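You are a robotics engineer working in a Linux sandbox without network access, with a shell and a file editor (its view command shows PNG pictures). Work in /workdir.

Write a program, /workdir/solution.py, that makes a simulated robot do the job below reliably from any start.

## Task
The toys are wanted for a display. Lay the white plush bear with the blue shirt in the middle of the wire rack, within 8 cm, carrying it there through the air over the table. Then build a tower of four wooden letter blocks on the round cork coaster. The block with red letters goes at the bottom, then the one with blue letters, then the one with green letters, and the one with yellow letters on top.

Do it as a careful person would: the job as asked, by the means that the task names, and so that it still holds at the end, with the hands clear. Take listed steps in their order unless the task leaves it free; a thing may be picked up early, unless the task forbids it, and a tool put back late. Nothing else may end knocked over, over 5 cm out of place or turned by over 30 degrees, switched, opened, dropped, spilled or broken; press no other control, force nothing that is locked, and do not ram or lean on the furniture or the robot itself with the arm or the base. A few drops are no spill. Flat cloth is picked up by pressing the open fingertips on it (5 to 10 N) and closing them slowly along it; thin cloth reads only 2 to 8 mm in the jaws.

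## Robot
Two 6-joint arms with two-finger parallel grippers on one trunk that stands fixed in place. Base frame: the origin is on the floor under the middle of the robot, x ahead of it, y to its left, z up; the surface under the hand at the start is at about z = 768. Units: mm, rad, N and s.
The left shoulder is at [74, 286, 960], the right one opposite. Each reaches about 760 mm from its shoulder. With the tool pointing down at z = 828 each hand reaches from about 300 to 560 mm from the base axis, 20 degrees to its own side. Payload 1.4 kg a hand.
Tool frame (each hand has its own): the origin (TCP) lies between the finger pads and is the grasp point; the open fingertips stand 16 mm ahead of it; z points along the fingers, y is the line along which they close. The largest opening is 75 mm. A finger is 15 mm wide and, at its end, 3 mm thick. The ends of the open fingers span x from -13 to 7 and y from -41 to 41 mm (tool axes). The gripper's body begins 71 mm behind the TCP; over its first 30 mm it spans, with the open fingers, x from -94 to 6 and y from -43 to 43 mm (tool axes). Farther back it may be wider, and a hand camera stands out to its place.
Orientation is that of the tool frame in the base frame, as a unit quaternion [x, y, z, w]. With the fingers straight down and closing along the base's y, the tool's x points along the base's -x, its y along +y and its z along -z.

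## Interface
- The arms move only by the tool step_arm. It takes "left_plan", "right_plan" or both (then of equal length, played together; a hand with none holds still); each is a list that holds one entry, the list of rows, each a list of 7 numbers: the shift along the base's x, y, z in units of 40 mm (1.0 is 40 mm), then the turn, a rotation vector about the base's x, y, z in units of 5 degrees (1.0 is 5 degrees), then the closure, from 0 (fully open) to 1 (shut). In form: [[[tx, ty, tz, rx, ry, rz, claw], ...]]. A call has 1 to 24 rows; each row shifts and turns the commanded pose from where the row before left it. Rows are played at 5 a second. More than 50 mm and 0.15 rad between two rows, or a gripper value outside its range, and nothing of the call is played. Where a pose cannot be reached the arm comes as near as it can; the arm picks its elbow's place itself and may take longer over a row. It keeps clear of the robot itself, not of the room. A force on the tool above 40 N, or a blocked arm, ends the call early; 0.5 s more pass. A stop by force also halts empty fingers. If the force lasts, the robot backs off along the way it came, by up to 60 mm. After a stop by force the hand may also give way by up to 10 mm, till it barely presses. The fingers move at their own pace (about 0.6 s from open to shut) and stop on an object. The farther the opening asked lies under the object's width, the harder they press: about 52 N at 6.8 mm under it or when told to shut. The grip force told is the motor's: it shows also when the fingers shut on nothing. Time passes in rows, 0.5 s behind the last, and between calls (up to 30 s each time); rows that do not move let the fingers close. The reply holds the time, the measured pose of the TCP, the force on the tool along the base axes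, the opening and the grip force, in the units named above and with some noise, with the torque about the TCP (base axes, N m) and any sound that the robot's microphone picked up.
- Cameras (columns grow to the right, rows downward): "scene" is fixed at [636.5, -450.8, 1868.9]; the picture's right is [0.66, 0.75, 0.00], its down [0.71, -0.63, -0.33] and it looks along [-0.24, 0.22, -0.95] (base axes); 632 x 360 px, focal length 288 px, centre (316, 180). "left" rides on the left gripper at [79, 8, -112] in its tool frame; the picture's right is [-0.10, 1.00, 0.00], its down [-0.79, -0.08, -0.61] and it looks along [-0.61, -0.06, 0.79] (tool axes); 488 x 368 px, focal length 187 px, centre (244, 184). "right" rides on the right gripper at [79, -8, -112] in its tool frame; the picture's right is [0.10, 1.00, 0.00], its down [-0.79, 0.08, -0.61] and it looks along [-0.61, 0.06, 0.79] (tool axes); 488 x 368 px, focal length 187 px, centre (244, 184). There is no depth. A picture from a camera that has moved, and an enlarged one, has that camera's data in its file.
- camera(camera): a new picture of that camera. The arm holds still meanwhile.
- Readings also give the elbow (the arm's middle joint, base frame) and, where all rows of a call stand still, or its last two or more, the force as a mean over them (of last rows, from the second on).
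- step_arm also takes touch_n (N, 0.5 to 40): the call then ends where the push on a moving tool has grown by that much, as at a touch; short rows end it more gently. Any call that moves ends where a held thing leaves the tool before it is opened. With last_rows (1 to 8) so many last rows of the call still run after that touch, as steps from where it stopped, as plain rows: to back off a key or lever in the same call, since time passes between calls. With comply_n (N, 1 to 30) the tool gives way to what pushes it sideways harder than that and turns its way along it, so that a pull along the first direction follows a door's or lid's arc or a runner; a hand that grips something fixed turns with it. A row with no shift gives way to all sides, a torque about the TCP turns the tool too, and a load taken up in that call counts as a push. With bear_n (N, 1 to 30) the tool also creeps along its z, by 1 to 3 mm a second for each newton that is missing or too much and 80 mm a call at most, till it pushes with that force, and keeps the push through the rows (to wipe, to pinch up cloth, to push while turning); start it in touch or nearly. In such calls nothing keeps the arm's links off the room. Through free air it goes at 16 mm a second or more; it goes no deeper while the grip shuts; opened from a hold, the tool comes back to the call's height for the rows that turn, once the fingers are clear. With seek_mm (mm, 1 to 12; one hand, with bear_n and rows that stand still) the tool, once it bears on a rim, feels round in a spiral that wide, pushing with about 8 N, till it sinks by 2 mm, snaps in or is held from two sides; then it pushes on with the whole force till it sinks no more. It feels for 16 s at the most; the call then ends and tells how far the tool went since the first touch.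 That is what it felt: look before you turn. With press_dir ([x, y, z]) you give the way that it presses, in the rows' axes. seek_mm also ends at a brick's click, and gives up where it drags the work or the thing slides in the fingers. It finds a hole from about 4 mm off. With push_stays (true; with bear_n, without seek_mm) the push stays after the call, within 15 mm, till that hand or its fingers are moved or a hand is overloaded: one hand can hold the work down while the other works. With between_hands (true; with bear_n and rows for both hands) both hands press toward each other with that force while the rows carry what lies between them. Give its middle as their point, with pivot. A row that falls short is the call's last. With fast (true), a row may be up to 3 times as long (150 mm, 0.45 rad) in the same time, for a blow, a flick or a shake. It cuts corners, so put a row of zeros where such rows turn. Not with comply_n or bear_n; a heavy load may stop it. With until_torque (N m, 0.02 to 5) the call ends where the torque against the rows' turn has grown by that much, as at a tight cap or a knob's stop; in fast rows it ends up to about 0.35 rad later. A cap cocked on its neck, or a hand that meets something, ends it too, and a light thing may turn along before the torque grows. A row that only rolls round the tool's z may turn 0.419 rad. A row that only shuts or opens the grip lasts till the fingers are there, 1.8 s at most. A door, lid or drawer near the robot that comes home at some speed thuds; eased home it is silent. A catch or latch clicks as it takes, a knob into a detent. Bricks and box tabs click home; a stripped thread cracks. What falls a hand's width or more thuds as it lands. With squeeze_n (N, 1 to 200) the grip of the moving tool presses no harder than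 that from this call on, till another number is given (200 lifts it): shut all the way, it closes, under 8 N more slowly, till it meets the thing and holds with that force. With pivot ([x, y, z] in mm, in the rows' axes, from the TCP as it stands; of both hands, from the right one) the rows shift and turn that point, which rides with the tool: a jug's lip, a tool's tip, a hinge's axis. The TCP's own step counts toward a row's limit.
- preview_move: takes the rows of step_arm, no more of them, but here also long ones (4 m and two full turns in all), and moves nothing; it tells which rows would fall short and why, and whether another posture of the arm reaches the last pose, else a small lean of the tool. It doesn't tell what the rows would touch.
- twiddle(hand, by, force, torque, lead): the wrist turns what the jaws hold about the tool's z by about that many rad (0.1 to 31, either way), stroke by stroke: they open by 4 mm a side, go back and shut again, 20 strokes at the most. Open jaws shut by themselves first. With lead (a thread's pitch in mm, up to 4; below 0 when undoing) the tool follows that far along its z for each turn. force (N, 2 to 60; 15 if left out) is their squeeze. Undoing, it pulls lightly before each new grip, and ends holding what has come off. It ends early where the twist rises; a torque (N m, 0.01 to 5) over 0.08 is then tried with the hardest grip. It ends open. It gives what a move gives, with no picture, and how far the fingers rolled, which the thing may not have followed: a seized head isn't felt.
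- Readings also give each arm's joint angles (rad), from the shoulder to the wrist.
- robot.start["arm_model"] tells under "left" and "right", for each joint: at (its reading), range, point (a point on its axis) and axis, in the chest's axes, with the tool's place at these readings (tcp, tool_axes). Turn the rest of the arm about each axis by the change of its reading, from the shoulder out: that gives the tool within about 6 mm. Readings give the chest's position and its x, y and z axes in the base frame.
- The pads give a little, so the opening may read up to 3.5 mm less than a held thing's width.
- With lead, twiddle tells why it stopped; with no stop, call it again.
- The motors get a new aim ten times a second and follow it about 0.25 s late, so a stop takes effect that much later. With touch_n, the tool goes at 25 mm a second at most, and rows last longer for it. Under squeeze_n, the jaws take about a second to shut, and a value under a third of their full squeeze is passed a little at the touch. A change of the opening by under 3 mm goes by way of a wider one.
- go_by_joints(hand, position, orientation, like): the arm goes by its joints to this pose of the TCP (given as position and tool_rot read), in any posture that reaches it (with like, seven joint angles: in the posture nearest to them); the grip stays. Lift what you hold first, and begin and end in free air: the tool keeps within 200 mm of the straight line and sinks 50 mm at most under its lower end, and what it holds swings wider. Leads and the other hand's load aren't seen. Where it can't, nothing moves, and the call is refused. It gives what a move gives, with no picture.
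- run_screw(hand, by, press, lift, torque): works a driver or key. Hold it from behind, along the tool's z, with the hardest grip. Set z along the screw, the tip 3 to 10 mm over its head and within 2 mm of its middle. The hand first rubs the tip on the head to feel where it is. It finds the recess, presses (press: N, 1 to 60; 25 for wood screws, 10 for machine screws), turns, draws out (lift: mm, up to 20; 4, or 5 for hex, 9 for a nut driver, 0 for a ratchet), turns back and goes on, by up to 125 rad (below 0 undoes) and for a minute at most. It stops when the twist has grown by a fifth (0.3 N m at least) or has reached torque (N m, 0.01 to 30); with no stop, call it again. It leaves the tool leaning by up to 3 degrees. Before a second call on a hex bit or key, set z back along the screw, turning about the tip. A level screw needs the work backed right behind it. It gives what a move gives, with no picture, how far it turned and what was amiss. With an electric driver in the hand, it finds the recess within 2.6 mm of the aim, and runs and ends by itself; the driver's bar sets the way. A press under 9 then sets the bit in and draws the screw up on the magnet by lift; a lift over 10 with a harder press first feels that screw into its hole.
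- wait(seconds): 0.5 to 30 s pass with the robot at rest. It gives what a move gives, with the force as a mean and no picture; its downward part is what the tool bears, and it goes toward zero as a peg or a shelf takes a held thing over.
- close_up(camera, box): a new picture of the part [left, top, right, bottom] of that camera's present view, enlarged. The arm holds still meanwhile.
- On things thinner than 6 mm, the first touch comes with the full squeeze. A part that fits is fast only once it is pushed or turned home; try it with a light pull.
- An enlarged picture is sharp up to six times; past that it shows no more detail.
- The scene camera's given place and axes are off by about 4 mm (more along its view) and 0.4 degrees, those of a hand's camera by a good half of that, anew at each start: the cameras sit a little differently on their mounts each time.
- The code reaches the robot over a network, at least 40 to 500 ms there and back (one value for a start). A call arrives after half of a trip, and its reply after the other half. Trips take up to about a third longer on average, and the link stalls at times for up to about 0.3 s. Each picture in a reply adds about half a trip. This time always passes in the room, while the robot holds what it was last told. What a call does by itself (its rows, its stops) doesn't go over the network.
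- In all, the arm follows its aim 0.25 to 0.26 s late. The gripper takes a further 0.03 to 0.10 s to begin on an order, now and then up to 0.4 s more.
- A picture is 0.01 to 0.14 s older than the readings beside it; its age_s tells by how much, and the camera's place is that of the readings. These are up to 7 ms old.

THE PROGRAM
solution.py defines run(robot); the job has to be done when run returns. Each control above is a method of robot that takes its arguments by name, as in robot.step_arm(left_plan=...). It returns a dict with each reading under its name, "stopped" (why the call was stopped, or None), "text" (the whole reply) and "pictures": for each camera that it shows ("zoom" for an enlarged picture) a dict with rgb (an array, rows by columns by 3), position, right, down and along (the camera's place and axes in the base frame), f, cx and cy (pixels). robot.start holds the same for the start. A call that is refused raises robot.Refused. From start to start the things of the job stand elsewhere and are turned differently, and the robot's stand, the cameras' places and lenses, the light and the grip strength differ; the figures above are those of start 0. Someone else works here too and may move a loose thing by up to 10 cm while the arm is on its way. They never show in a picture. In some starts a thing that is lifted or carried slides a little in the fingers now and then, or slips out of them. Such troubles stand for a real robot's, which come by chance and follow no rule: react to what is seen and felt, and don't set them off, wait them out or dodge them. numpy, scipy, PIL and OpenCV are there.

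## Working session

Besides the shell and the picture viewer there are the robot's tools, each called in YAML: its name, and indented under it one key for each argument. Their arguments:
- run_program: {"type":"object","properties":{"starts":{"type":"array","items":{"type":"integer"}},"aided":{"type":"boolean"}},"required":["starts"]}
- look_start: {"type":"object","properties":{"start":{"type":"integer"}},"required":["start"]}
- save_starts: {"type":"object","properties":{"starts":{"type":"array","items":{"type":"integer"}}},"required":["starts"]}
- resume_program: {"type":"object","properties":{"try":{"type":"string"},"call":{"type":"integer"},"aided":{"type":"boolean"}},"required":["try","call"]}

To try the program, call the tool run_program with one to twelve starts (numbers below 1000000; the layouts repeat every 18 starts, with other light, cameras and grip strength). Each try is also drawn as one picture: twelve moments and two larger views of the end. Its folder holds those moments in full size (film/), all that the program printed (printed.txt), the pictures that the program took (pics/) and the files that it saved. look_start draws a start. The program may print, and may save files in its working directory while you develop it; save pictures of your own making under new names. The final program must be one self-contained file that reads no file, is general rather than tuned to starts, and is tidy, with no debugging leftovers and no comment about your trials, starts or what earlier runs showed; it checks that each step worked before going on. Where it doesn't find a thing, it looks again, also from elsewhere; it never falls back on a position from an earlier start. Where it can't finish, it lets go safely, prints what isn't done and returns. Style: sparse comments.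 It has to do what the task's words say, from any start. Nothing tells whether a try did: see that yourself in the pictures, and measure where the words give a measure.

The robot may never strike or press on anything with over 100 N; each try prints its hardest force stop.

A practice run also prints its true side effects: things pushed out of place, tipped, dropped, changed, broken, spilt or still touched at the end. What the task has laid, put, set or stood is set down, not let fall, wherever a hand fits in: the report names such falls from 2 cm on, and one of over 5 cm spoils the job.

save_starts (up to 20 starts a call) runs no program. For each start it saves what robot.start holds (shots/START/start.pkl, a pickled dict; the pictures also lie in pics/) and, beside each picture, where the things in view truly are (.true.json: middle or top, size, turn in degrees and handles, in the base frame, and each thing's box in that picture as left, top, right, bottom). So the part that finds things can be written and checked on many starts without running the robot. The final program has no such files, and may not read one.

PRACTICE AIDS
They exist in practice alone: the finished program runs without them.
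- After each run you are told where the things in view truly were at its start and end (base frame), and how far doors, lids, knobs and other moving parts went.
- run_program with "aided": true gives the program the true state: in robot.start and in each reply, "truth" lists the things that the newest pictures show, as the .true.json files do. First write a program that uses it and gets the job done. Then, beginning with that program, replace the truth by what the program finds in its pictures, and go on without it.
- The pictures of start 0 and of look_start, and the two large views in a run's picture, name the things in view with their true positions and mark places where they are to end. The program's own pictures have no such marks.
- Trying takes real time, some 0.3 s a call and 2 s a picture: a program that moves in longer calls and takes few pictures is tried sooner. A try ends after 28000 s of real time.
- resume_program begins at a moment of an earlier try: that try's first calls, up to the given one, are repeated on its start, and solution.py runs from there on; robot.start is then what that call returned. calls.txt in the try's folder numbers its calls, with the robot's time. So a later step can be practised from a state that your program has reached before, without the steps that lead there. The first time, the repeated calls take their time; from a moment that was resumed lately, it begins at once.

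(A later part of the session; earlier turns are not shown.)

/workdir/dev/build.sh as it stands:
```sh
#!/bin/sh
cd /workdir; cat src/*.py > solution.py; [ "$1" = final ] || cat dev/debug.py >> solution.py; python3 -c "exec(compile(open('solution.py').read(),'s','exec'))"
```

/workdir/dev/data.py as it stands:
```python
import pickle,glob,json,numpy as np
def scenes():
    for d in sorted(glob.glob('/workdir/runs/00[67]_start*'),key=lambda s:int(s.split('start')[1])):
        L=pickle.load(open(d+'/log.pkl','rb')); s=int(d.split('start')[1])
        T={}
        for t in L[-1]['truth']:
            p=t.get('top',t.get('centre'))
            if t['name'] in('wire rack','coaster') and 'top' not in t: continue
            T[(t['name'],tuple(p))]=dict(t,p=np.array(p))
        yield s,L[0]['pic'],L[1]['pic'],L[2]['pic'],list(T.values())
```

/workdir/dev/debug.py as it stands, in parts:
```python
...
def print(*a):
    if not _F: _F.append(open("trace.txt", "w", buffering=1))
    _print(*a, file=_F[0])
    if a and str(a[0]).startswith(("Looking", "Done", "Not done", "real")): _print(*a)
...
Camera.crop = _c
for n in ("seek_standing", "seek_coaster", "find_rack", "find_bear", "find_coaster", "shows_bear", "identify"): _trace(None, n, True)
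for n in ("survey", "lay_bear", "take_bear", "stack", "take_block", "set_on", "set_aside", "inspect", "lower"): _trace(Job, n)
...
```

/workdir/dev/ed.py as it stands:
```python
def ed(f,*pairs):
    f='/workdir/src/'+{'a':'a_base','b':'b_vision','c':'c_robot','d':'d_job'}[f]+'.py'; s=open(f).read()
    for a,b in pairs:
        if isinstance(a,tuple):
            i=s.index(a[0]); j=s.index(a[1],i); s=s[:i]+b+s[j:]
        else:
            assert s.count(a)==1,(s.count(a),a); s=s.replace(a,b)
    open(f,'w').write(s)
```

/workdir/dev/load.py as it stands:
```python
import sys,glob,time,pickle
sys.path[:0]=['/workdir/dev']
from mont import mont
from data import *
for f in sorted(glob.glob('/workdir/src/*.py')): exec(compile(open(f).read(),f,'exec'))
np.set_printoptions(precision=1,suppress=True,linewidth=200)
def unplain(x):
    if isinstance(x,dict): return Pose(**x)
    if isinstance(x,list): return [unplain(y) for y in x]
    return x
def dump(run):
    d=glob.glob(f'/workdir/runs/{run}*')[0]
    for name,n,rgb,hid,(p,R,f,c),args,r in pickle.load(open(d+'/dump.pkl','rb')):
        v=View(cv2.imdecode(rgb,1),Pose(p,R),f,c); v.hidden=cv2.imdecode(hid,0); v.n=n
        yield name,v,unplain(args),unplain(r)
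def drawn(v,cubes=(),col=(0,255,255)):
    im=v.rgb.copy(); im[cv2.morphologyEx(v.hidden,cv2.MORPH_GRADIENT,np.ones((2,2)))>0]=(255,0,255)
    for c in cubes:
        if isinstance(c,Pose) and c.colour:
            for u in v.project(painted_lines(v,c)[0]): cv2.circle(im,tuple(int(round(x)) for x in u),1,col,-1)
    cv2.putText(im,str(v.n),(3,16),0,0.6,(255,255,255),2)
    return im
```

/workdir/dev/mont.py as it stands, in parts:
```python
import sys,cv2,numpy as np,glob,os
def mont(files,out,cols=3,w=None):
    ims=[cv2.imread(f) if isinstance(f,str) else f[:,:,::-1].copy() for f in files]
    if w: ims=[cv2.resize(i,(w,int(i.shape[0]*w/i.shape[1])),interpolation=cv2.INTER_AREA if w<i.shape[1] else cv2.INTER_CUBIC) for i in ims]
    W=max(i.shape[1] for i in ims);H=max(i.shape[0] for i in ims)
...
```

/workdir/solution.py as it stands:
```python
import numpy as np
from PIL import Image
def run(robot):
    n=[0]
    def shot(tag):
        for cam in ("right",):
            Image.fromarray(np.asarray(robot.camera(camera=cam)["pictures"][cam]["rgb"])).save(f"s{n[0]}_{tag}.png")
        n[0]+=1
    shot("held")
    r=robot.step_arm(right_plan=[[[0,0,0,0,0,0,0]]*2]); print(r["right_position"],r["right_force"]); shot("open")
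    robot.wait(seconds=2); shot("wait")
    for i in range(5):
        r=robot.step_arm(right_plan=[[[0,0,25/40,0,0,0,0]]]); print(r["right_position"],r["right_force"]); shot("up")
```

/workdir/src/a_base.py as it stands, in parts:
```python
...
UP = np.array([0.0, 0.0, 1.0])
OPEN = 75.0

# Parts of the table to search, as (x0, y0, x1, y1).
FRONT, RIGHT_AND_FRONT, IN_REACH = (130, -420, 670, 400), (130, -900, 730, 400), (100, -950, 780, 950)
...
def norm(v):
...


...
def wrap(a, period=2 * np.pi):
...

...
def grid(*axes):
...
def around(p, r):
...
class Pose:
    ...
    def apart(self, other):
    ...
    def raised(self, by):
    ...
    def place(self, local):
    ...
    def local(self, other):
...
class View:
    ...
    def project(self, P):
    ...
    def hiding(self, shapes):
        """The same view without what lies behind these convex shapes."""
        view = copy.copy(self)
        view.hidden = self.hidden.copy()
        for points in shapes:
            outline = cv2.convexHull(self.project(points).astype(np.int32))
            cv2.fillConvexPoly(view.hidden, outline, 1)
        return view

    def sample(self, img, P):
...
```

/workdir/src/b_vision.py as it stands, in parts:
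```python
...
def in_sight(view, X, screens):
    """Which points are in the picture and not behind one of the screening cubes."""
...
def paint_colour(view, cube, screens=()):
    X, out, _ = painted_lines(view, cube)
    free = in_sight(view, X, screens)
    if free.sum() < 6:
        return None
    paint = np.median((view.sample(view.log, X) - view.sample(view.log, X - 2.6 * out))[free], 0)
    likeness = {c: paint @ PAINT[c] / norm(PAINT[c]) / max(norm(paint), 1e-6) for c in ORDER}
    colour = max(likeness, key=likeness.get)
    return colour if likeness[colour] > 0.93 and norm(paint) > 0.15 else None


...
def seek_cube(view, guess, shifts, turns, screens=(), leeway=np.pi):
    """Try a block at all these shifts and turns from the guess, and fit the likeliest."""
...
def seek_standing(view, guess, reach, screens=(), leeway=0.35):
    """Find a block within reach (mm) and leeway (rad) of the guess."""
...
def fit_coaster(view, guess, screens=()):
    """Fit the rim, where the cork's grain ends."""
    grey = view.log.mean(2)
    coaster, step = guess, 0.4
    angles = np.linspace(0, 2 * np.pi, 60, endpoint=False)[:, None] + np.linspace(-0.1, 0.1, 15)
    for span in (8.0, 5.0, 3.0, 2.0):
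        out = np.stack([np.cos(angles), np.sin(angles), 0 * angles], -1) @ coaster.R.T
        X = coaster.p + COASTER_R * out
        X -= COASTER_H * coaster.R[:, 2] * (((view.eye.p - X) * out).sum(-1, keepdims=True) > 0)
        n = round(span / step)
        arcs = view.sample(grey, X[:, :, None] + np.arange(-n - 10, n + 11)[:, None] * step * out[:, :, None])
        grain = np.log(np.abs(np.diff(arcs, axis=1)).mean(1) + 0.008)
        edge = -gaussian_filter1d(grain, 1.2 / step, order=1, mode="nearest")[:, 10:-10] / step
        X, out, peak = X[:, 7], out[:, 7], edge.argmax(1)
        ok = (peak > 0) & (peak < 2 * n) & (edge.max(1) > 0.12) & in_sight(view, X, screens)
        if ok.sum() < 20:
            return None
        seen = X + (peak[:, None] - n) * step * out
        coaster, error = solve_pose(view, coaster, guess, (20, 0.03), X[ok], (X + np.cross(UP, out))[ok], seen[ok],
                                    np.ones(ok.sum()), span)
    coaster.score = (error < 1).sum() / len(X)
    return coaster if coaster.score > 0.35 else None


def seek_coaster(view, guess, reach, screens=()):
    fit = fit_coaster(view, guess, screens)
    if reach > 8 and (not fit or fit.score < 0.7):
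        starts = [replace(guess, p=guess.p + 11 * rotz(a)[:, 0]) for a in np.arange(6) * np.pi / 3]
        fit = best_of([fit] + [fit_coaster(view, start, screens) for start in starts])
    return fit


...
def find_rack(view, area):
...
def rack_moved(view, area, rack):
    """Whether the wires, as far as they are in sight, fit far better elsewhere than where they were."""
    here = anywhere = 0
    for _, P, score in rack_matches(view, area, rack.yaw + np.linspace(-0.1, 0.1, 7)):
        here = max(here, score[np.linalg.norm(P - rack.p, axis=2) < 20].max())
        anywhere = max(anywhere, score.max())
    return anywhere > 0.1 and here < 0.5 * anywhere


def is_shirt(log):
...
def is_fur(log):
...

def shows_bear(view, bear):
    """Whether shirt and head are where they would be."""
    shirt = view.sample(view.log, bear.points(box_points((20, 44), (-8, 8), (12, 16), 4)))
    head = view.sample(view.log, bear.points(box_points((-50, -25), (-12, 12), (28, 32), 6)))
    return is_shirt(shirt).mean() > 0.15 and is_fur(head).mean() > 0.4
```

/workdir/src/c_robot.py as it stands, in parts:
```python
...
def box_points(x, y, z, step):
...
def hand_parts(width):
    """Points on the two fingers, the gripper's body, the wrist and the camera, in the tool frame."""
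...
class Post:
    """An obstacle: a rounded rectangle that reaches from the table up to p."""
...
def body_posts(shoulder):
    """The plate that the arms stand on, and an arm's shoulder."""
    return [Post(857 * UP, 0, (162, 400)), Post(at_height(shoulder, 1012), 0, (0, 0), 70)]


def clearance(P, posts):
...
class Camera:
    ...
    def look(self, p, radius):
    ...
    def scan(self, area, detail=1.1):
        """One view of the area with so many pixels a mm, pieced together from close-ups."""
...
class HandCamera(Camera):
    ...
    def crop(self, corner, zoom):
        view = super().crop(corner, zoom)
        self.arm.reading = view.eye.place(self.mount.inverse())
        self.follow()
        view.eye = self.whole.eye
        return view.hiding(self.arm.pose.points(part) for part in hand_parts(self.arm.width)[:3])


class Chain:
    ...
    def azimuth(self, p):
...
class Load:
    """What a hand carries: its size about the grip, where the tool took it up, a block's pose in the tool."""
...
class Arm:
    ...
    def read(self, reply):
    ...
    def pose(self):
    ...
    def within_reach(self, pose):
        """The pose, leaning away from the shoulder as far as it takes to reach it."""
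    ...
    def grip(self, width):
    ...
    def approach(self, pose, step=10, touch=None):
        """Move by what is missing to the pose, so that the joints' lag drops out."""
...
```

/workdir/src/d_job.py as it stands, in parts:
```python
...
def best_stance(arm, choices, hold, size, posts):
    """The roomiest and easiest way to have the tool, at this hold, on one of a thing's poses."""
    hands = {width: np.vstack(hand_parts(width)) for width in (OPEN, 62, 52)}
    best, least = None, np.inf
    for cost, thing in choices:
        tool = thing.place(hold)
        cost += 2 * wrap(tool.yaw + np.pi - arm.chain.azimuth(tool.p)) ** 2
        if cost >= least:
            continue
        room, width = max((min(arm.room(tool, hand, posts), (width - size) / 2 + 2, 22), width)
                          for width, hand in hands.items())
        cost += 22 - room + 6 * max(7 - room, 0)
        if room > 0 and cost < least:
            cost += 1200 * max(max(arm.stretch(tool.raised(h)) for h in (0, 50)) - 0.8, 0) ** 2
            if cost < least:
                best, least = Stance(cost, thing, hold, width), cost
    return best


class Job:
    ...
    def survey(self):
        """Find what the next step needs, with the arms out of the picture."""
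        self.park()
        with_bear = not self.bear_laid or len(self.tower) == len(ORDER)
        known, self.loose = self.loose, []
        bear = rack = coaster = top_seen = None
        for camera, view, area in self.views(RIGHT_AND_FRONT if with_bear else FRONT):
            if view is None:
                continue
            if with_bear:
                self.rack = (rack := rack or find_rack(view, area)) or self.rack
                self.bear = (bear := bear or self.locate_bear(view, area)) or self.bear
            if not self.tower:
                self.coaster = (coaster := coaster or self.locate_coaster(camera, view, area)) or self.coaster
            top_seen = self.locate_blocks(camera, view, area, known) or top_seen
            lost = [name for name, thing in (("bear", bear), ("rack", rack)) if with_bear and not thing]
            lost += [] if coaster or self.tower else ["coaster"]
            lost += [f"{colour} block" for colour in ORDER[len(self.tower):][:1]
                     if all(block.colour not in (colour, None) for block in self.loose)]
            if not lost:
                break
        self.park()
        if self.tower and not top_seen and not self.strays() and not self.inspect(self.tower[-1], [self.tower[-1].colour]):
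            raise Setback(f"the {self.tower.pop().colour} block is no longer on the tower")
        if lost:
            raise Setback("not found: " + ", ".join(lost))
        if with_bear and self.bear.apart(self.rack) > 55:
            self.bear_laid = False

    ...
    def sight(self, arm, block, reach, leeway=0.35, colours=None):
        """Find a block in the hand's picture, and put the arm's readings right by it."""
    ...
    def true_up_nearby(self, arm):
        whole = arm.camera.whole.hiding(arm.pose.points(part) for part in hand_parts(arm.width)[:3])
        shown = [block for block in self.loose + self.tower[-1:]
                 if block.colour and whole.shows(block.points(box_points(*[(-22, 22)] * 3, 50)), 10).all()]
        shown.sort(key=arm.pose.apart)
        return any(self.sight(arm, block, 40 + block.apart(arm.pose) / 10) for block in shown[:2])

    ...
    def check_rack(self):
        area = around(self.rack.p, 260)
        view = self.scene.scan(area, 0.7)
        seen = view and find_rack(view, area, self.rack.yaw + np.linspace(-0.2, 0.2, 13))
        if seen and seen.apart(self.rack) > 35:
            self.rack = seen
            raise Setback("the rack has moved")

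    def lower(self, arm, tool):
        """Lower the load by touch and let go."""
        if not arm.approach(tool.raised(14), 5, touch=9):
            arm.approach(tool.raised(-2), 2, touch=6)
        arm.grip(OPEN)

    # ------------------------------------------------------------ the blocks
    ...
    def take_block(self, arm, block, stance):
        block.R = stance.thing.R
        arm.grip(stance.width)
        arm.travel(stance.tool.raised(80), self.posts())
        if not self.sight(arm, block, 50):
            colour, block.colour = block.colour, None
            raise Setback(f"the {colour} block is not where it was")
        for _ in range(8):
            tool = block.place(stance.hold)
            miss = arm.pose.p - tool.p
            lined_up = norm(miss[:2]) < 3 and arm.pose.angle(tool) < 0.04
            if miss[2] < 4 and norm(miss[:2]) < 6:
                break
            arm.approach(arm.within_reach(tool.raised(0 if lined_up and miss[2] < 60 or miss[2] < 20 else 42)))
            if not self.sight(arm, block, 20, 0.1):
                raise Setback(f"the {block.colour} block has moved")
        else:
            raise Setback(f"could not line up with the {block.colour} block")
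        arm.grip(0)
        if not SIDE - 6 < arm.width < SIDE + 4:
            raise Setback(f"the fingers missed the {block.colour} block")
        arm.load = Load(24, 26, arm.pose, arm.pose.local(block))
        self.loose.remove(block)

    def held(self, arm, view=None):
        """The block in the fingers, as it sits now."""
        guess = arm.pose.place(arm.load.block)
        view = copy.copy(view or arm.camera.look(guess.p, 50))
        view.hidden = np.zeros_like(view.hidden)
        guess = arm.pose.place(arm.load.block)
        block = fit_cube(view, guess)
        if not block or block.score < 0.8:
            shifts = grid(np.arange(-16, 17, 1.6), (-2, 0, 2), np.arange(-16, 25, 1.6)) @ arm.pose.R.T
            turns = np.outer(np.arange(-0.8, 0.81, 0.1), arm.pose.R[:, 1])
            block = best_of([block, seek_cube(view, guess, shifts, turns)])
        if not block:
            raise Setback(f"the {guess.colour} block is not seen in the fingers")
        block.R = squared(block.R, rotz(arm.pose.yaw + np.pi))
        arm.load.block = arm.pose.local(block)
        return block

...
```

```bash
cd /workdir && cat > /tmp/e.py <<'E'
exec(open('/workdir/dev/ed.py').read())
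ed('a',
('''        """The same view without what lies behind these convex shapes."""
        view = copy.copy(self)
        view.hidden = self.hidden.copy()
        for points in shapes:
            outline = cv2.convexHull(self.project(points).astype(np.int32))
            cv2.fillConvexPoly(view.hidden, outline, 1)
''','''        """The same view with just what lies behind these convex shapes hidden."""
        view = copy.copy(self)
        view.hidden = np.zeros_like(self.hidden)
        for points in shapes:
            ahead = points[(points - self.eye.p) @ self.eye.R[:, 2] > 5]
            if len(ahead):
                cv2.fillConvexPoly(view.hidden, cv2.convexHull(self.project(ahead).astype(np.int32)), 1)
'''),
('''OPEN = 75.0
''','''OPEN = 75.0
PLATE = (164.0, 400.0, 853.0)  # front, half width and top of the plate that the arms stand on
'''))
ed('b',('anywhere > 0.1 and here < 0.5 * anywhere','anywhere > 0.08 and here < 0.65 * anywhere'),
('''        ok = (peak > 0) & (peak < 2 * n) & (edge.max(1) > 0.12) & in_sight(view, X, screens)
        if ok.sum() < 20:
''','''        free = in_sight(view, X, screens)
        ok = (peak > 0) & (peak < 2 * n) & (edge.max(1) > 0.12) & free
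        if ok.sum() < 16:
'''),
('''    coaster.score = (error < 1).sum() / len(X)
    return coaster if coaster.score > 0.35 else None
''','''    coaster.score = (error < 1).sum() / max(free.sum(), 30)
    return coaster if coaster.score > 0.45 else None
'''),
('fit.score < 0.7):','fit.score < 0.8):'))
ed('c',
('''    """The plate that the arms stand on, and an arm's shoulder."""
    return [Post(857 * UP, 0, (162, 400)), Post''','''    return [Post(PLATE[2] * UP, 0, PLATE[:2]), Post'''),
('''        return view.hiding(self.arm.pose.points(part) for part in hand_parts(self.arm.width)[:3])
''','''        return self.masked(view)

    def masked(self, view, hand=True):
        """The view without what the robot itself hides."""
        plate = box_points((0, PLATE[0] + 2), (-PLATE[1], PLATE[1]), (PLATE[2],) * 2, 20) + self.arm.shift
        parts = [self.arm.pose.points(part) for part in hand_parts(self.arm.width)[:3] if hand]
        return view.hiding([plate] + parts)

    def leeway(self, tool, p):
        """By how much the line of sight to p, with the tool at this pose, clears the robot."""
        return clearance(np.linspace(tool.points(self.mount.p), p, 20) - self.arm.shift, self.arm.body)
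'''))
ed('d',
('''        cost += 2 * wrap(tool.yaw + np.pi - arm.chain.azimuth(tool.p)) ** 2
''','''        cost += 2 * wrap(tool.yaw + np.pi - arm.chain.azimuth(tool.p)) ** 2
        cost += max(10 - arm.camera.leeway(tool, thing.p - SIDE * UP), 0)
'''),
('''        with_bear = not self.bear_laid or len(self.tower) == len(ORDER)
''','''        with_bear = not self.bear_laid or len(self.tower) in (0, len(ORDER))
'''),
('''        if with_bear and self.bear.apart(self.rack) > 55:
''','''        if with_bear and self.bear.apart(self.rack) > (68 if self.tower else 50):
'''),
('''        whole = arm.camera.whole.hiding(arm.pose.points(part) for part in hand_parts(arm.width)[:3])
''','''        whole = arm.camera.masked(arm.camera.whole)
'''),
('''        area = around(self.rack.p, 260)
        view = self.scene.scan(area, 0.7)
        seen = view and find_rack(view, area, self.rack.yaw + np.linspace(-0.2, 0.2, 13))
        if seen and seen.apart(self.rack) > 35:
            self.rack = seen
            raise''','''        area = around(self.rack.p, 260)
        view = self.scene.scan(area, 0.7)
        if view and self.setbacks < 3 and rack_moved(view, area, self.rack):
            raise'''),
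('''        """Lower the load by touch and let go."""
        if not arm.approach(tool.raised(14), 5, touch=9):
            arm.approach(tool.raised(-2), 2, touch=6)
        arm.grip(OPEN)
''','''        """Lower the load by touch, let go and draw the fingers out slowly."""
        if not arm.approach(tool.raised(14), 5, touch=12):
            arm.approach(tool.raised(-2), 2, touch=9)
        arm.grip(OPEN)
        arm.approach(arm.within_reach(arm.pose.raised(60)), 5)
'''),
('''            if not self.sight(arm, block, 20, 0.1):
''','''            if not self.sight(arm, block, 20, 0.1) and arm.camera.leeway(arm.pose, block.p) > 5:
'''),
('''        arm.load = Load(24, 26, arm.pose, arm.pose.local(block))
''','''        arm.load = Load(24, 26, arm.pose, arm.pose.local(block))
        arm.load.block.p[1] = 0
'''),
('''        guess = arm.pose.place(arm.load.block)
        view = copy.copy(view or arm.camera.look(guess.p, 50))
        view.hidden = np.zeros_like(view.hidden)
        guess''','''        view = arm.camera.masked(view or arm.camera.look(arm.pose.points(arm.load.block.p), 50), hand=False)
        guess'''),
('''(-2, 0, 2), np.arange(-16, 25, 1.6))''','''np.arange(-3, 4) * 1.7, np.arange(-16, 25, 1.6))'''),
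)
s=open('dev/debug.py').read().replace('"find_rack", ','"find_rack", "rack_moved", '); open('dev/debug.py','w').write(s)
E
python3 /tmp/e.py; cat > /tmp/r.py <<'E'
exec(open('dev/load.py').read())
import types
st=pickle.load(open('shots/5/start.pkl','rb')); arm=Arm(types.SimpleNamespace(start=st),'left'); arm.shift=np.array([9,3,-5.])
ims=[]
for name,v,a,r in dump('012_start59'):
    if v.n in (40,41,42) and name=='seek_standing':
        h=v.hidden; v=arm.camera.masked(v,False); v.hidden|=h
        r=seek_standing(v,a[0],20,leeway=0.1); print(r and (r.p,r.score)); ims.append(drawn(v,[r]))
mont(ims,'tmp/m.png',4,400)
for run,n in (('012_start43',105),('012_start52',110)):
  for name,v,a,r in dump(run):
    if name=='held' and v.n==n:
        guess,tool=a; v=v.hiding([]); t=time.time()
        shifts = grid(np.arange(-16, 17, 1.6), np.arange(-3, 4) * 1.7, np.arange(-16, 25, 1.6)) @ tool.R.T
        b=seek_cube(v,guess,shifts,np.outer(np.arange(-0.8, 0.81, 0.1), tool.R[:, 1])); print(tool.local(guess).p, b and (tool.local(b).p,b.score),time.time()-t)
E
python3 /tmp/r.py; python3 dev/t12.py | cut -c1-140
```

```text
(array([204. , 108.7, 790.1]), np.float64(0.8070175438596491))
(array([216.9, 112.8, 784.5]), np.float64(0.828125))
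(array([215.7, 112.7, 784.3]), np.float64(1.0))
[ 1.7 -3.3  2.6] (array([2.4, 0.7, 2.3]), np.float64(0.875)) 0.5365209579467773
[ 2.3 -2.2  4.8] (array([2.2, 4.4, 5. ]), np.float64(1.0)) 0.38465237617492676
0 bear right 6 c10/11 off0 3.1s | l 14 c6 w75 p0 t0 | r 14 c0 w75 p0 t0 | l 29 c0 w75 p0 t-0 | l 21 c0 w75 p2 t0 | 9.9
1 bear right 23 c9/13 off0 6.6s | l 21 c1 w75 p0 t0 | r 29 c1 w75 p0 t0 | l 29 c0 w75 p0 t-0 | l 36 c12 w75 p0 t0 | 16.5
2 bear right 14 c9/11 off0 3.5s | l 14 c0 w75 p0 t0 | r 14 c1 w75 p0 t0 | l 14 c1 w75 p2 t-0 | l 29 c3 w75 p0 t0 | 11.4
3 bear right 23 c10/9 off0 4.2s | r 7 c0 w75 p0 t0 | r 14 c1 w75 p0 t0 | r 21 c1 w75 p0 t0 | r 29 c2 w75 p0 t0 | 15.2
4 bear right 14 c10/10 off0 4.2s | l 14 c3 w75 p1 t0 | r 21 c1 w75 p0 t0 | l 21 c0 w75 p0 t-0 | r 29 c1 w75 p0 t0 | 12.2
5 bear right 6 c9/9 off0 6.3s | l 0 c29 w52 p5 t0 | r 14 c2 w75 p0 t0 | l 14 c1 w75 p0 t-0 | l 14 c0 w75 p0 t0 | 11.9
6 bear right 14 c9/12 off0 4.8s | l 14 c5 w75 p0 t0 | r 21 c3 w75 p0 t0 | l 14 c0 w75 p0 t-0 | l 29 c0 w75 p0 t0 | 14.2
7 bear right 14 c9/9 off0 5.1s | l 21 c0 w75 p0 t0 | r 29 c0 w75 p0 t0 | l 29 c1 w75 p0 t-0 | l 36 c0 w75 p0 t0 | 19.7
8 bear right 23 c9/8 off0 3.7s | l 14 c11 w75 p0 t0 | r 29 c12 w52 p3 t0 | l 14 c1 w75 p0 t-0 | l 29 c2 w75 p0 t0 | 12.5
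27 bear right 6 c10/11 off0 3.5s | l 14 c0 w75 p0 t0 | r 14 c0 w75 p0 t0 | l 21 c1 w75 p0 t-0 | l 21 c2 w75 p0 t0 | 10.4
28 bear right 23 c10/9 off0 4.7s | r 14 c13 w75 p4 t0 | r 14 c1 w75 p0 t0 | l 21 c1 w75 p0 t-0 | r 21 c1 w75 p0 t0 | 14.0
29 bear right 6 c10/8 off0 2.1s | l 29 c2 w75 p0 t0 | r 14 c0 w75 p0 t0 | l 36 c0 w75 p0 t-0 | l 36 c1 w75 p0 t0 | 15.6
30 bear right 23 c10/11 off0 6.5s | l 36 c0 w75 p0 t0 | r 14 c0 w75 p0 t0 | r 21 c1 w75 p0 t0 | r 14 c8 w62 p0 t0 | 27.4
31 bear right 14 c10/9 off0 4.1s | r 7 c2 w75 p0 t0 | r 14 c0 w75 p0 t0 | r 21 c0 w75 p0 t0 | r 0 c3 w75 p0 t0 | 17.3
32 bear right 6 c9/9 off0 7.5s | l 7 c3 w75 p0 t-0 | r 14 c1 w75 p0 t0 | l 14 c0 w75 p0 t-0 | l 14 c0 w75 p0 t0 | 20.8
33 bear right 14 c9/11 off0 5.5s | l 14 c1 w75 p0 t0 | r 29 c0 w75 p0 t0 | l 21 c1 w75 p0 t-0 | l 21 c0 w75 p1 t0 | 17.1
34 bear right 14 c9/12 off0 6.1s | l 14 c6 w62 p0 t0 | r 14 c0 w75 p0 t0 | l 21 c0 w75 p0 t-0 | l 29 c0 w75 p0 t0 | 14.1
35 bear right 6 c9/9 off0 8.4s | l 0 c19 w75 p4 t-0 | r 14 c1 w75 p6 t0 | l 14 c4 w75 p1 t0 | l 0 c5 w75 p1 t0 | 14.5
```

View /workdir/tmp/m.png

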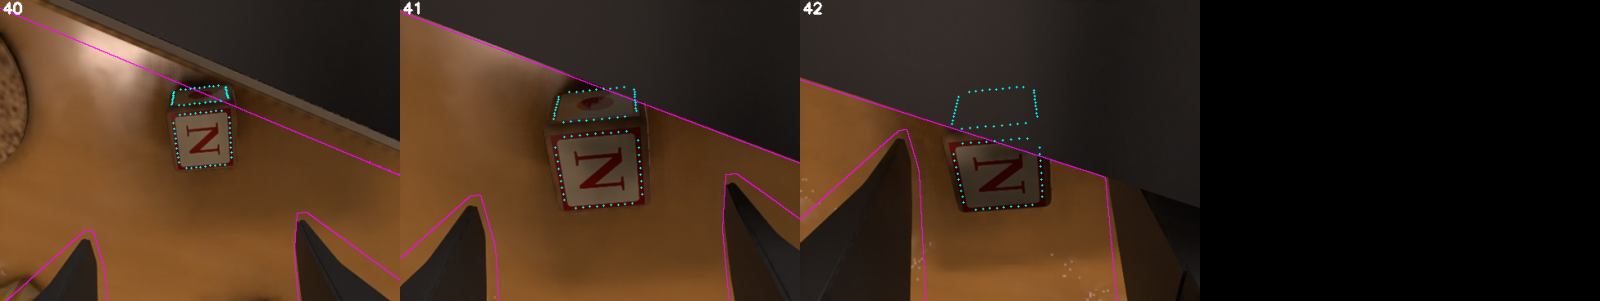

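```bash
cd /workdir && dev/build.sh
```

```text
(no output)
```

run_program:
  starts: [65,71,77,66,64,61,70,54,55,56,57,58]

```text
start 65: the program ran to its end; ended at 286 s after 194 calls; force stops 0; side effects: none; picture: runs/014_start65/film.png
truly, at the start (base frame, mm): plush toy middle [337.0, -253.0, 797.0]; wire rack top [373.0, -536.0, 778.0], turned 174.0 degrees; letter block middle [366.0, 129.0, 785.0], turned 99.0 degrees; coaster top [324.0, -110.0, 774.0], turned 8.0 degrees; letter block middle [448.0, -188.0, 785.0], turned 95.0 degrees; letter block middle [419.0, 49.0, 785.0], turned -127.0 degrees; letter block middle [494.0, 2.0, 785.0], turned 78.0 degrees; coaster middle [324.0, -110.0, 771.0], turned 8.0 degrees; wire rack middle [373.0, -536.0, 823.0], turned 173.0 degrees
truly, at the end (base frame, mm): plush toy middle [378.0, -518.0, 805.0]; wire rack top [373.0, -536.0, 778.0], turned 174.0 degrees; letter block middle [325.0, -113.0, 791.0], turned 121.0 degrees; coaster top [324.0, -110.0, 774.0], turned 8.0 degrees; letter block middle [324.0, -115.0, 825.0], turned 120.0 degrees; letter block middle [323.0, -115.0, 859.0], turned -150.0 degrees; letter block middle [324.0, -115.0, 893.0], turned 30.0 degrees; wire rack middle [373.0, -536.0, 823.0], turned 173.0 degrees
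truly, parts that move: latch of network plug A turns from 0 (shut) to 4 (open) degrees: -0 at the start, -0 to -0 on the way, -0 at the end
Done: the bear lies in the rack and the tower stands on the coaster.
real 640 s, cpu 95 s, 115 pictures

start 71: the program ran to its end; ended at 407 s after 233 calls; force stops 0; side effects: none; picture: runs/014_start71/film.png
truly, at the start (base frame, mm): plush toy middle [287.0, -203.0, 797.0]; wire rack top [434.0, -454.0, 778.0], turned 180.0 degrees; letter block middle [216.0, 198.0, 785.0], turned -104.0 degrees; coaster top [227.0, 82.0, 774.0], turned -172.0 degrees; letter block middle [394.0, -36.0, 785.0], turned 1.0 degrees; letter block middle [346.0, 145.0, 785.0], turned 69.0 degrees; letter block middle [318.0, 89.0, 785.0], turned -76.0 degrees; coaster middle [227.0, 82.0, 771.0], turned -172.0 degrees; wire rack middle [434.0, -454.0, 823.0], turned 179.0 degrees
truly, at the end (base frame, mm): plush toy middle [436.0, -467.0, 806.0]; letter block middle [228.0, 81.0, 791.0], turned -114.0 degrees; coaster top [227.0, 82.0, 774.0], turned -172.0 degrees; letter block middle [228.0, 82.0, 825.0], turned -24.0 degrees; letter block middle [227.0, 82.0, 859.0], turned 157.0 degrees; letter block middle [227.0, 81.0, 893.0], turned -114.0 degrees; wire rack middle [434.0, -454.0, 823.0], turned 179.0 degrees
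Looking again: the red block has moved.
Done: the bear lies in the rack and the tower stands on the coaster.
real 799 s, cpu 116 s, 149 pictures

start 77: the program ran to its end; ended at 332 s after 228 calls; force stops 0; side effects: none; picture: runs/014_start77/film.png
truly, at the start (base frame, mm): plush toy middle [287.0, -203.0, 797.0]; wire rack top [407.0, -500.0, 778.0], turned -40.0 degrees; letter block middle [208.0, 109.0, 785.0], turned 27.0 degrees; coaster top [243.0, -34.0, 774.0], turned -146.0 degrees; letter block middle [361.0, -63.0, 785.0], turned 1.0 degrees; letter block middle [341.0, 204.0, 785.0], turned 123.0 degrees; letter block middle [389.0, 27.0, 785.0], turned 140.0 degrees; coaster middle [243.0, -34.0, 771.0], turned -146.0 degrees; wire rack middle [407.0, -500.0, 823.0], turned -42.0 degrees
truly, at the end (base frame, mm): plush toy middle [406.0, -467.0, 803.0]; wire rack top [407.0, -500.0, 778.0], turned -40.0 degrees; letter block middle [244.0, -33.0, 791.0], turned 29.0 degrees; coaster top [242.0, -34.0, 774.0], turned -146.0 degrees; letter block middle [245.0, -34.0, 825.0], turned -61.0 degrees; letter block middle [246.0, -34.0, 859.0], turned 119.0 degrees; letter block middle [247.0, -35.0, 893.0], turned 119.0 degrees; wire rack middle [407.0, -500.0, 823.0], turned -42.0 degrees
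Done: the bear lies in the rack and the tower stands on the coaster.
real 731 s, cpu 95 s, 139 pictures

start 66: the program ran to its end; ended at 611 s after 295 calls; force stops 0; side effects: none; picture: runs/014_start66/film.png
truly, at the start (base frame, mm): plush toy middle [337.0, -303.0, 797.0]; wire rack top [398.0, -647.0, 778.0], turned -17.0 degrees; letter block middle [296.0, 132.0, 785.0], turned -58.0 degrees; coaster top [305.0, -155.0, 774.0], turned 78.0 degrees; letter block middle [422.0, -134.0, 785.0], turned -146.0 degrees; letter block middle [422.0, 0.0, 785.0], turned -37.0 degrees; letter block middle [347.0, -52.0, 785.0], turned 80.0 degrees; coaster middle [305.0, -155.0, 771.0], turned 78.0 degrees; wire rack middle [398.0, -647.0, 823.0], turned -18.0 degrees
truly, at the end (base frame, mm): plush toy middle [404.0, -635.0, 806.0]; letter block middle [309.0, -156.0, 791.0], turned -61.0 degrees; coaster top [306.0, -155.0, 774.0], turned 78.0 degrees; letter block middle [310.0, -157.0, 825.0], turned -151.0 degrees; letter block middle [311.0, -158.0, 859.0], turned -61.0 degrees; letter block middle [311.0, -158.0, 893.0], turned 118.0 degrees; wire rack middle [398.0, -647.0, 823.0], turned -18.0 degrees
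Looking again: the bear is not between the fingers.
Looking again: the bear is not between the fingers.
Looking again: the blue block is not where it was.
Done: the bear lies in the rack and the tower stands on the coaster.
real 1095 s, cpu 176 s, 189 pictures

start 64: the program ran to its end; ended at 511 s after 331 calls; force stops 0; side effects: none; picture: runs/014_start64/film.png
truly, at the start (base frame, mm): plush toy middle [287.0, -253.0, 797.0]; wire rack top [456.0, -557.0, 778.0], turned 113.0 degrees; letter block middle [292.0, 75.0, 785.0], turned 90.0 degrees; coaster top [249.0, -84.0, 774.0], turned -37.0 degrees; letter block middle [422.0, -188.0, 785.0], turned -25.0 degrees; letter block middle [348.0, 82.0, 785.0], turned -2.0 degrees; letter block middle [406.0, -11.0, 785.0], turned 81.0 degrees; coaster middle [249.0, -84.0, 771.0], turned -37.0 degrees; wire rack middle [456.0, -557.0, 823.0], turned 111.0 degrees
truly, at the end (base frame, mm): plush toy middle [438.0, -553.0, 805.0]; wire rack top [456.0, -557.0, 778.0], turned 113.0 degrees; letter block middle [251.0, -85.0, 791.0], turned 115.0 degrees; coaster top [249.0, -83.0, 774.0], turned -37.0 degrees; letter block middle [251.0, -83.0, 825.0], turned 25.0 degrees; letter block middle [253.0, -83.0, 859.0], turned -65.0 degrees; letter block middle [254.0, -83.0, 893.0], turned 25.0 degrees; wire rack middle [456.0, -557.0, 823.0], turned 111.0 degrees
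Looking again: the bear is not between the fingers.
Looking again: the bear is not between the fingers.
Looking again: the bear is not between the fingers.
Looking again: the bear is not between the fingers.
Looking again: the blue block has moved.
Done: the bear lies in the rack and the tower stands on the coaster.
real 1046 s, cpu 224 s, 213 pictures

start 61: the program ran to its end; ended at 284 s after 195 calls; force stops 0; side effects: none; picture: runs/014_start61/film.png
truly, at the start (base frame, mm): plush toy middle [387.0, -203.0, 797.0]; wire rack top [441.0, -510.0, 778.0], turned -142.0 degrees; letter block middle [334.0, 159.0, 785.0], turned 166.0 degrees; coaster top [367.0, -47.0, 774.0], turned -71.0 degrees; letter block middle [515.0, -134.0, 785.0], turned 40.0 degrees; letter block middle [462.0, 102.0, 785.0], turned 120.0 degrees; letter block middle [489.0, 23.0, 785.0], turned 173.0 degrees; coaster middle [367.0, -47.0, 771.0], turned -71.0 degrees; wire rack middle [441.0, -510.0, 823.0], turned -143.0 degrees
truly, at the end (base frame, mm): plush toy middle [446.0, -488.0, 804.0]; wire rack top [441.0, -510.0, 778.0], turned -142.0 degrees; letter block middle [368.0, -47.0, 791.0], turned 131.0 degrees; coaster top [367.0, -47.0, 774.0], turned -71.0 degrees; letter block middle [370.0, -45.0, 825.0], turned 41.0 degrees; letter block middle [372.0, -47.0, 859.0], turned 131.0 degrees; letter block middle [373.0, -47.0, 893.0], turned 130.0 degrees; wire rack middle [441.0, -510.0, 823.0], turned -143.0 degrees
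truly, parts that move: latch of network plug A turns from 0 (shut) to 4 (open) degrees: -0 at the start, -0 to -0 on the way, -0 at the end
Done: the bear lies in the rack and the tower stands on the coaster.
real 659 s, cpu 98 s, 115 pictures

start 70: the program ran to its end; ended at 329 s after 209 calls; force stops 0; side effects: none; picture: runs/014_start70/film.png
truly, at the start (base frame, mm): plush toy middle [337.0, -203.0, 797.0]; wire rack top [450.0, -536.0, 778.0], turned 47.0 degrees; letter block middle [393.0, 44.0, 785.0], turned 32.0 degrees; coaster top [276.0, -63.0, 774.0], turned 94.0 degrees; letter block middle [447.0, -111.0, 785.0], turned -90.0 degrees; letter block middle [467.0, 200.0, 785.0], turned -174.0 degrees; letter block middle [463.0, 6.0, 785.0], turned -49.0 degrees; coaster middle [276.0, -63.0, 771.0], turned 94.0 degrees; wire rack middle [450.0, -536.0, 823.0], turned 46.0 degrees
truly, at the end (base frame, mm): plush toy middle [450.0, -527.0, 804.0]; letter block middle [279.0, -65.0, 791.0], turned 34.0 degrees; coaster top [276.0, -63.0, 774.0], turned 94.0 degrees; letter block middle [280.0, -65.0, 825.0], turned -56.0 degrees; letter block middle [281.0, -65.0, 859.0], turned 124.0 degrees; letter block middle [281.0, -64.0, 893.0], turned -56.0 degrees; wire rack middle [450.0, -536.0, 823.0], turned 46.0 degrees
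Done: the bear lies in the rack and the tower stands on the coaster.
real 697 s, cpu 93 s, 127 pictures

start 54: the program ran to its end; ended at 335 s after 201 calls; force stops 0; side effects: none; picture: runs/014_start54/film.png
truly, at the start (base frame, mm): plush toy middle [337.0, -253.0, 797.0]; wire rack top [386.0, -558.0, 778.0], turned -50.0 degrees; letter block middle [256.0, 40.0, 785.0], turned 109.0 degrees; coaster top [285.0, -70.0, 774.0], turned -36.0 degrees; letter block middle [471.0, -187.0, 785.0], turned 33.0 degrees; letter block middle [422.0, 109.0, 785.0], turned 51.0 degrees; letter block middle [416.0, 13.0, 785.0], turned 25.0 degrees; coaster middle [285.0, -70.0, 771.0], turned -36.0 degrees; wire rack middle [386.0, -558.0, 823.0], turned -51.0 degrees
truly, at the end (base frame, mm): plush toy middle [385.0, -546.0, 807.0]; wire rack top [386.0, -558.0, 778.0], turned -50.0 degrees; letter block middle [287.0, -72.0, 791.0], turned 122.0 degrees; coaster top [285.0, -71.0, 774.0], turned -36.0 degrees; letter block middle [288.0, -73.0, 825.0], turned 32.0 degrees; letter block middle [288.0, -73.0, 859.0], turned 32.0 degrees; letter block middle [289.0, -74.0, 893.0], turned 32.0 degrees; wire rack middle [386.0, -558.0, 823.0], turned -51.0 degrees
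truly, parts that move: latch of network plug A turns from 0 (shut) to 4 (open) degrees: -0 at the start, -0 to -0 on the way, -0 at the end
Looking again: the blue block has moved.
Done: the bear lies in the rack and the tower stands on the coaster.
real 695 s, cpu 97 s, 115 pictures

start 55: the program ran to its end; ended at 616 s after 335 calls; force stops 0; side effects: none; picture: runs/014_start55/film.png
truly, at the start (base frame, mm): plush toy middle [387.0, -203.0, 797.0]; wire rack top [518.0, -499.0, 778.0], turned -172.0 degrees; letter block middle [391.0, 226.0, 785.0], turned -156.0 degrees; coaster top [369.0, -32.0, 774.0], turned -31.0 degrees; letter block middle [497.0, -93.0, 785.0], turned 8.0 degrees; letter block middle [506.0, 116.0, 785.0], turned 76.0 degrees; letter block middle [543.0, -9.0, 785.0], turned 163.0 degrees; coaster middle [369.0, -32.0, 771.0], turned -31.0 degrees; wire rack middle [518.0, -499.0, 823.0], turned -173.0 degrees
truly, at the end (base frame, mm): plush toy middle [525.0, -515.0, 805.0]; letter block middle [372.0, -35.0, 791.0], turned 133.0 degrees; coaster top [369.0, -32.0, 774.0], turned -31.0 degrees; letter block middle [374.0, -36.0, 825.0], turned 43.0 degrees; letter block middle [375.0, -36.0, 859.0], turned 43.0 degrees; letter block middle [376.0, -36.0, 893.0], turned 134.0 degrees
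truly, parts that move: latch of network plug A turns from 0 (shut) to 4 (open) degrees: -0 at the start, -0 to -0 on the way, -0 at the end
Looking again: the bear is not between the fingers.
Looking again: the bear is not between the fingers.
Looking again: the bear is not between the fingers.
Looking again: the red block has moved.
Done: the bear lies in the rack and the tower stands on the coaster.
real 1139 s, cpu 224 s, 217 pictures

start 56: the program ran to its end; ended at 320 s after 218 calls; force stops 0; side effects: none; picture: runs/014_start56/film.png
truly, at the start (base frame, mm): plush toy middle [337.0, -203.0, 797.0]; wire rack top [453.0, -496.0, 778.0], turned -117.0 degrees; letter block middle [328.0, 166.0, 785.0], turned -42.0 degrees; coaster top [300.0, -45.0, 774.0], turned -169.0 degrees; letter block middle [431.0, -80.0, 785.0], turned 160.0 degrees; letter block middle [457.0, 224.0, 785.0], turned 42.0 degrees; letter block middle [485.0, 38.0, 785.0], turned -67.0 degrees; coaster middle [300.0, -45.0, 771.0], turned -169.0 degrees
truly, at the end (base frame, mm): plush toy middle [449.0, -463.0, 802.0]; wire rack top [453.0, -496.0, 778.0], turned -117.0 degrees; letter block middle [301.0, -46.0, 791.0], turned -55.0 degrees; coaster top [300.0, -45.0, 774.0], turned -169.0 degrees; letter block middle [301.0, -47.0, 825.0], turned 125.0 degrees; letter block middle [298.0, -47.0, 859.0], turned 33.0 degrees; letter block middle [299.0, -48.0, 893.0], turned -57.0 degrees; wire rack middle [453.0, -496.0, 823.0], turned -118.0 degrees
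truly, parts that move: latch of network plug A turns from 0 (shut) to 4 (open) degrees: -0 at the start, -0 to -0 on the way, -0 at the end
Done: the bear lies in the rack and the tower stands on the coaster.
real 680 s, cpu 92 s, 133 pictures

start 57: the program ran to its end; ended at 309 s after 202 calls; force stops 0; side effects: none; picture: runs/014_start57/film.png
truly, at the start (base frame, mm): plush toy middle [337.0, -253.0, 797.0]; wire rack top [399.0, -613.0, 778.0], turned 91.0 degrees; letter block middle [257.0, 33.0, 785.0], turned 51.0 degrees; coaster top [336.0, -115.0, 774.0], turned 2.0 degrees; letter block middle [481.0, -187.0, 785.0], turned -4.0 degrees; letter block middle [414.0, -25.0, 785.0], turned -2.0 degrees; letter block middle [492.0, -90.0, 785.0], turned -15.0 degrees; coaster middle [336.0, -115.0, 771.0], turned 2.0 degrees; wire rack middle [399.0, -613.0, 823.0], turned 90.0 degrees
truly, at the end (base frame, mm): plush toy middle [411.0, -597.0, 803.0]; letter block middle [337.0, -115.0, 791.0], turned 34.0 degrees; coaster top [336.0, -115.0, 774.0], turned 2.0 degrees; letter block middle [338.0, -113.0, 859.0], turned -57.0 degrees; letter block middle [340.0, -114.0, 893.0], turned -57.0 degrees; wire rack middle [399.0, -613.0, 823.0], turned 90.0 degrees
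truly, parts that move: latch of network plug A turns from 0 (shut) to 4 (open) degrees: -0 at the start, -0 to -0 on the way, -0 at the end
Done: the bear lies in the rack and the tower stands on the coaster.
real 671 s, cpu 96 s, 118 pictures

start 58: the program ran to its end; ended at 308 s after 181 calls; force stops 0; side effects: none; picture: runs/014_start58/film.png
truly, at the start (base frame, mm): plush toy middle [337.0, -253.0, 797.0]; wire rack top [399.0, -571.0, 778.0], turned 52.0 degrees; letter block middle [299.0, 99.0, 785.0], turned -127.0 degrees; coaster top [309.0, -63.0, 774.0], turned -143.0 degrees; letter block middle [493.0, -183.0, 785.0], turned 144.0 degrees; letter block middle [395.0, 64.0, 785.0], turned 127.0 degrees; letter block middle [486.0, -77.0, 785.0], turned 61.0 degrees; coaster middle [309.0, -63.0, 771.0], turned -143.0 degrees; wire rack middle [399.0, -571.0, 823.0], turned 51.0 degrees
truly, at the end (base frame, mm): plush toy middle [396.0, -548.0, 804.0]; wire rack top [399.0, -571.0, 778.0], turned 52.0 degrees; letter block middle [310.0, -67.0, 791.0], turned -145.0 degrees; coaster top [309.0, -63.0, 774.0], turned -143.0 degrees; letter block middle [310.0, -65.0, 825.0], turned 125.0 degrees; letter block middle [311.0, -65.0, 859.0], turned 125.0 degrees; letter block middle [311.0, -63.0, 893.0], turned 34.0 degrees; wire rack middle [399.0, -571.0, 823.0], turned 51.0 degrees
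Done: the bear lies in the rack and the tower stands on the coaster.
real 669 s, cpu 93 s, 102 pictures
```

```bash
cd /workdir && cat > dev/sum.py <<'E'
import sys,glob,re,numpy as np
f=lambda s:np.array(s.split(),float)
for d in sorted(glob.glob(f'/workdir/runs/{sys.argv[1]}_*')):
    L=open(d+'/trace.txt').read().split('\n'); o=[]; last={}; pend=None; held=[]; sl=[]
    for i,l in enumerate(L):
        m=re.search(r'identify.*-> <(\w+) \[(.*?)\]',l)
        if m:
            p=f(m[2])[:2]
            if pend==m[1] and m[1] in last: o[-1]+=' (%.0f mm)'%np.linalg.norm(p-last[m[1]]); pend=None
            last[m[1]]=p
        if l.startswith(('Looking','Not done','Traceback','>> inspect','>> set_aside')) or re.search('(?i)sound|heard',l) or ('stopped' in l and 'as was asked' not in l):
            o.append(f'{i+1}:'+l[:200].replace('Looking again: ','')); m=re.search('the (\w+) block',l); pend=m and m[1]
        if l.startswith('>> set_on'): held=[]; sl.append(0)
        m=re.search(r'held view.* yaw\S+ tilt(\S+) .*in tool \[(.*?)\]',l)
        if m and sl: held.append(f(m[2])); sl[-1]=round(float(np.ptp(held,axis=0).max()),1)
    print(d.split('/')[-1][4:],'slide',sl,' | '.join(o))
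E
python3 dev/sum.py 014; cat > /tmp/r.py <<'E'
exec(open('dev/load.py').read())
ims=[]
for run in ('014_start66','014_start64','014_start55'):
    L=[(v,a,r) for name,v,a,r in dump(run) if name=='shows_bear']
    for v,a,r in L[:1]+L[-3:]:
        im=drawn(v,[]); bear=a[0]
        A=bear.points(box_points((20, 44), (-8, 8), (12, 16), 4));B=bear.points(box_points((-50, -25), (-12, 12), (28, 32), 6))
        for P,c in((A,(255,255,0)),(B,(255,0,0))):
            for u in v.project(P): cv2.circle(im,tuple(int(x) for x in u),1,c,-1)
        cv2.putText(im,'%s %.2f %.2f'%(r,is_shirt(v.sample(v.log,A)).mean(),is_fur(v.sample(v.log,B)).mean()),(100,20),0,0.7,(255,255,255),2); ims.append(im)
mont(ims,'tmp/m.png',4,400)
E
python3 /tmp/r.py
```

```text
start54 slide [0.2, 0.1, 0.2, 0.1] 113:the blue block has moved. (55 mm)
start55 slide [0.1, 0.1, 0.2, 0.1] 31:the bear is not between the fingers. | 61:the bear is not between the fingers. | 91:the bear is not between the fingers. | 151:the red block has moved. (59 mm)
start56 slide [0.1, 0.2, 0.2, 0.1] 
start57 slide [0.1, 0.1, 0.3, 0.2] 
start58 slide [0.1, 0.1, 0.2, 0.1] 
start61 slide [0.1, 0.2, 2.6, 0.1] 
start64 slide [0.2, 0.2, 0.2, 0.2] 30:the bear is not between the fingers. | 59:the bear is not between the fingers. | 88:the bear is not between the fingers. | 117:the bear is not between the fingers. | 227:the blue block has moved. (58 mm)
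start65 slide [0.1, 0.0, 0.1, 0.2] 
start66 slide [2.4, 0.1, 0.1, 0.1] 30:the bear is not between the fingers. | 59:the bear is not between the fingers. | 184:the blue block is not where it was. (52 mm)
start70 slide [0.1, 0.1, 0.3, 0.2] 52:>> inspect < [403.8  50.  785. ] yaw30 tilt0.0 s0.44> ['red']
start71 slide [0.2, 0.1, 0.2, 0.1] 60:the red block has moved. (76 mm)
start77 slide [0.3, 0.1, 0.5, 0.3] /workdir/dev/sum.py:12: SyntaxWarning: invalid escape sequence '\w'
  o.append(f'{i+1}:'+l[:200].replace('Looking again: ','')); m=re.search('the (\w+) block',l); pend=m and m[1]
```

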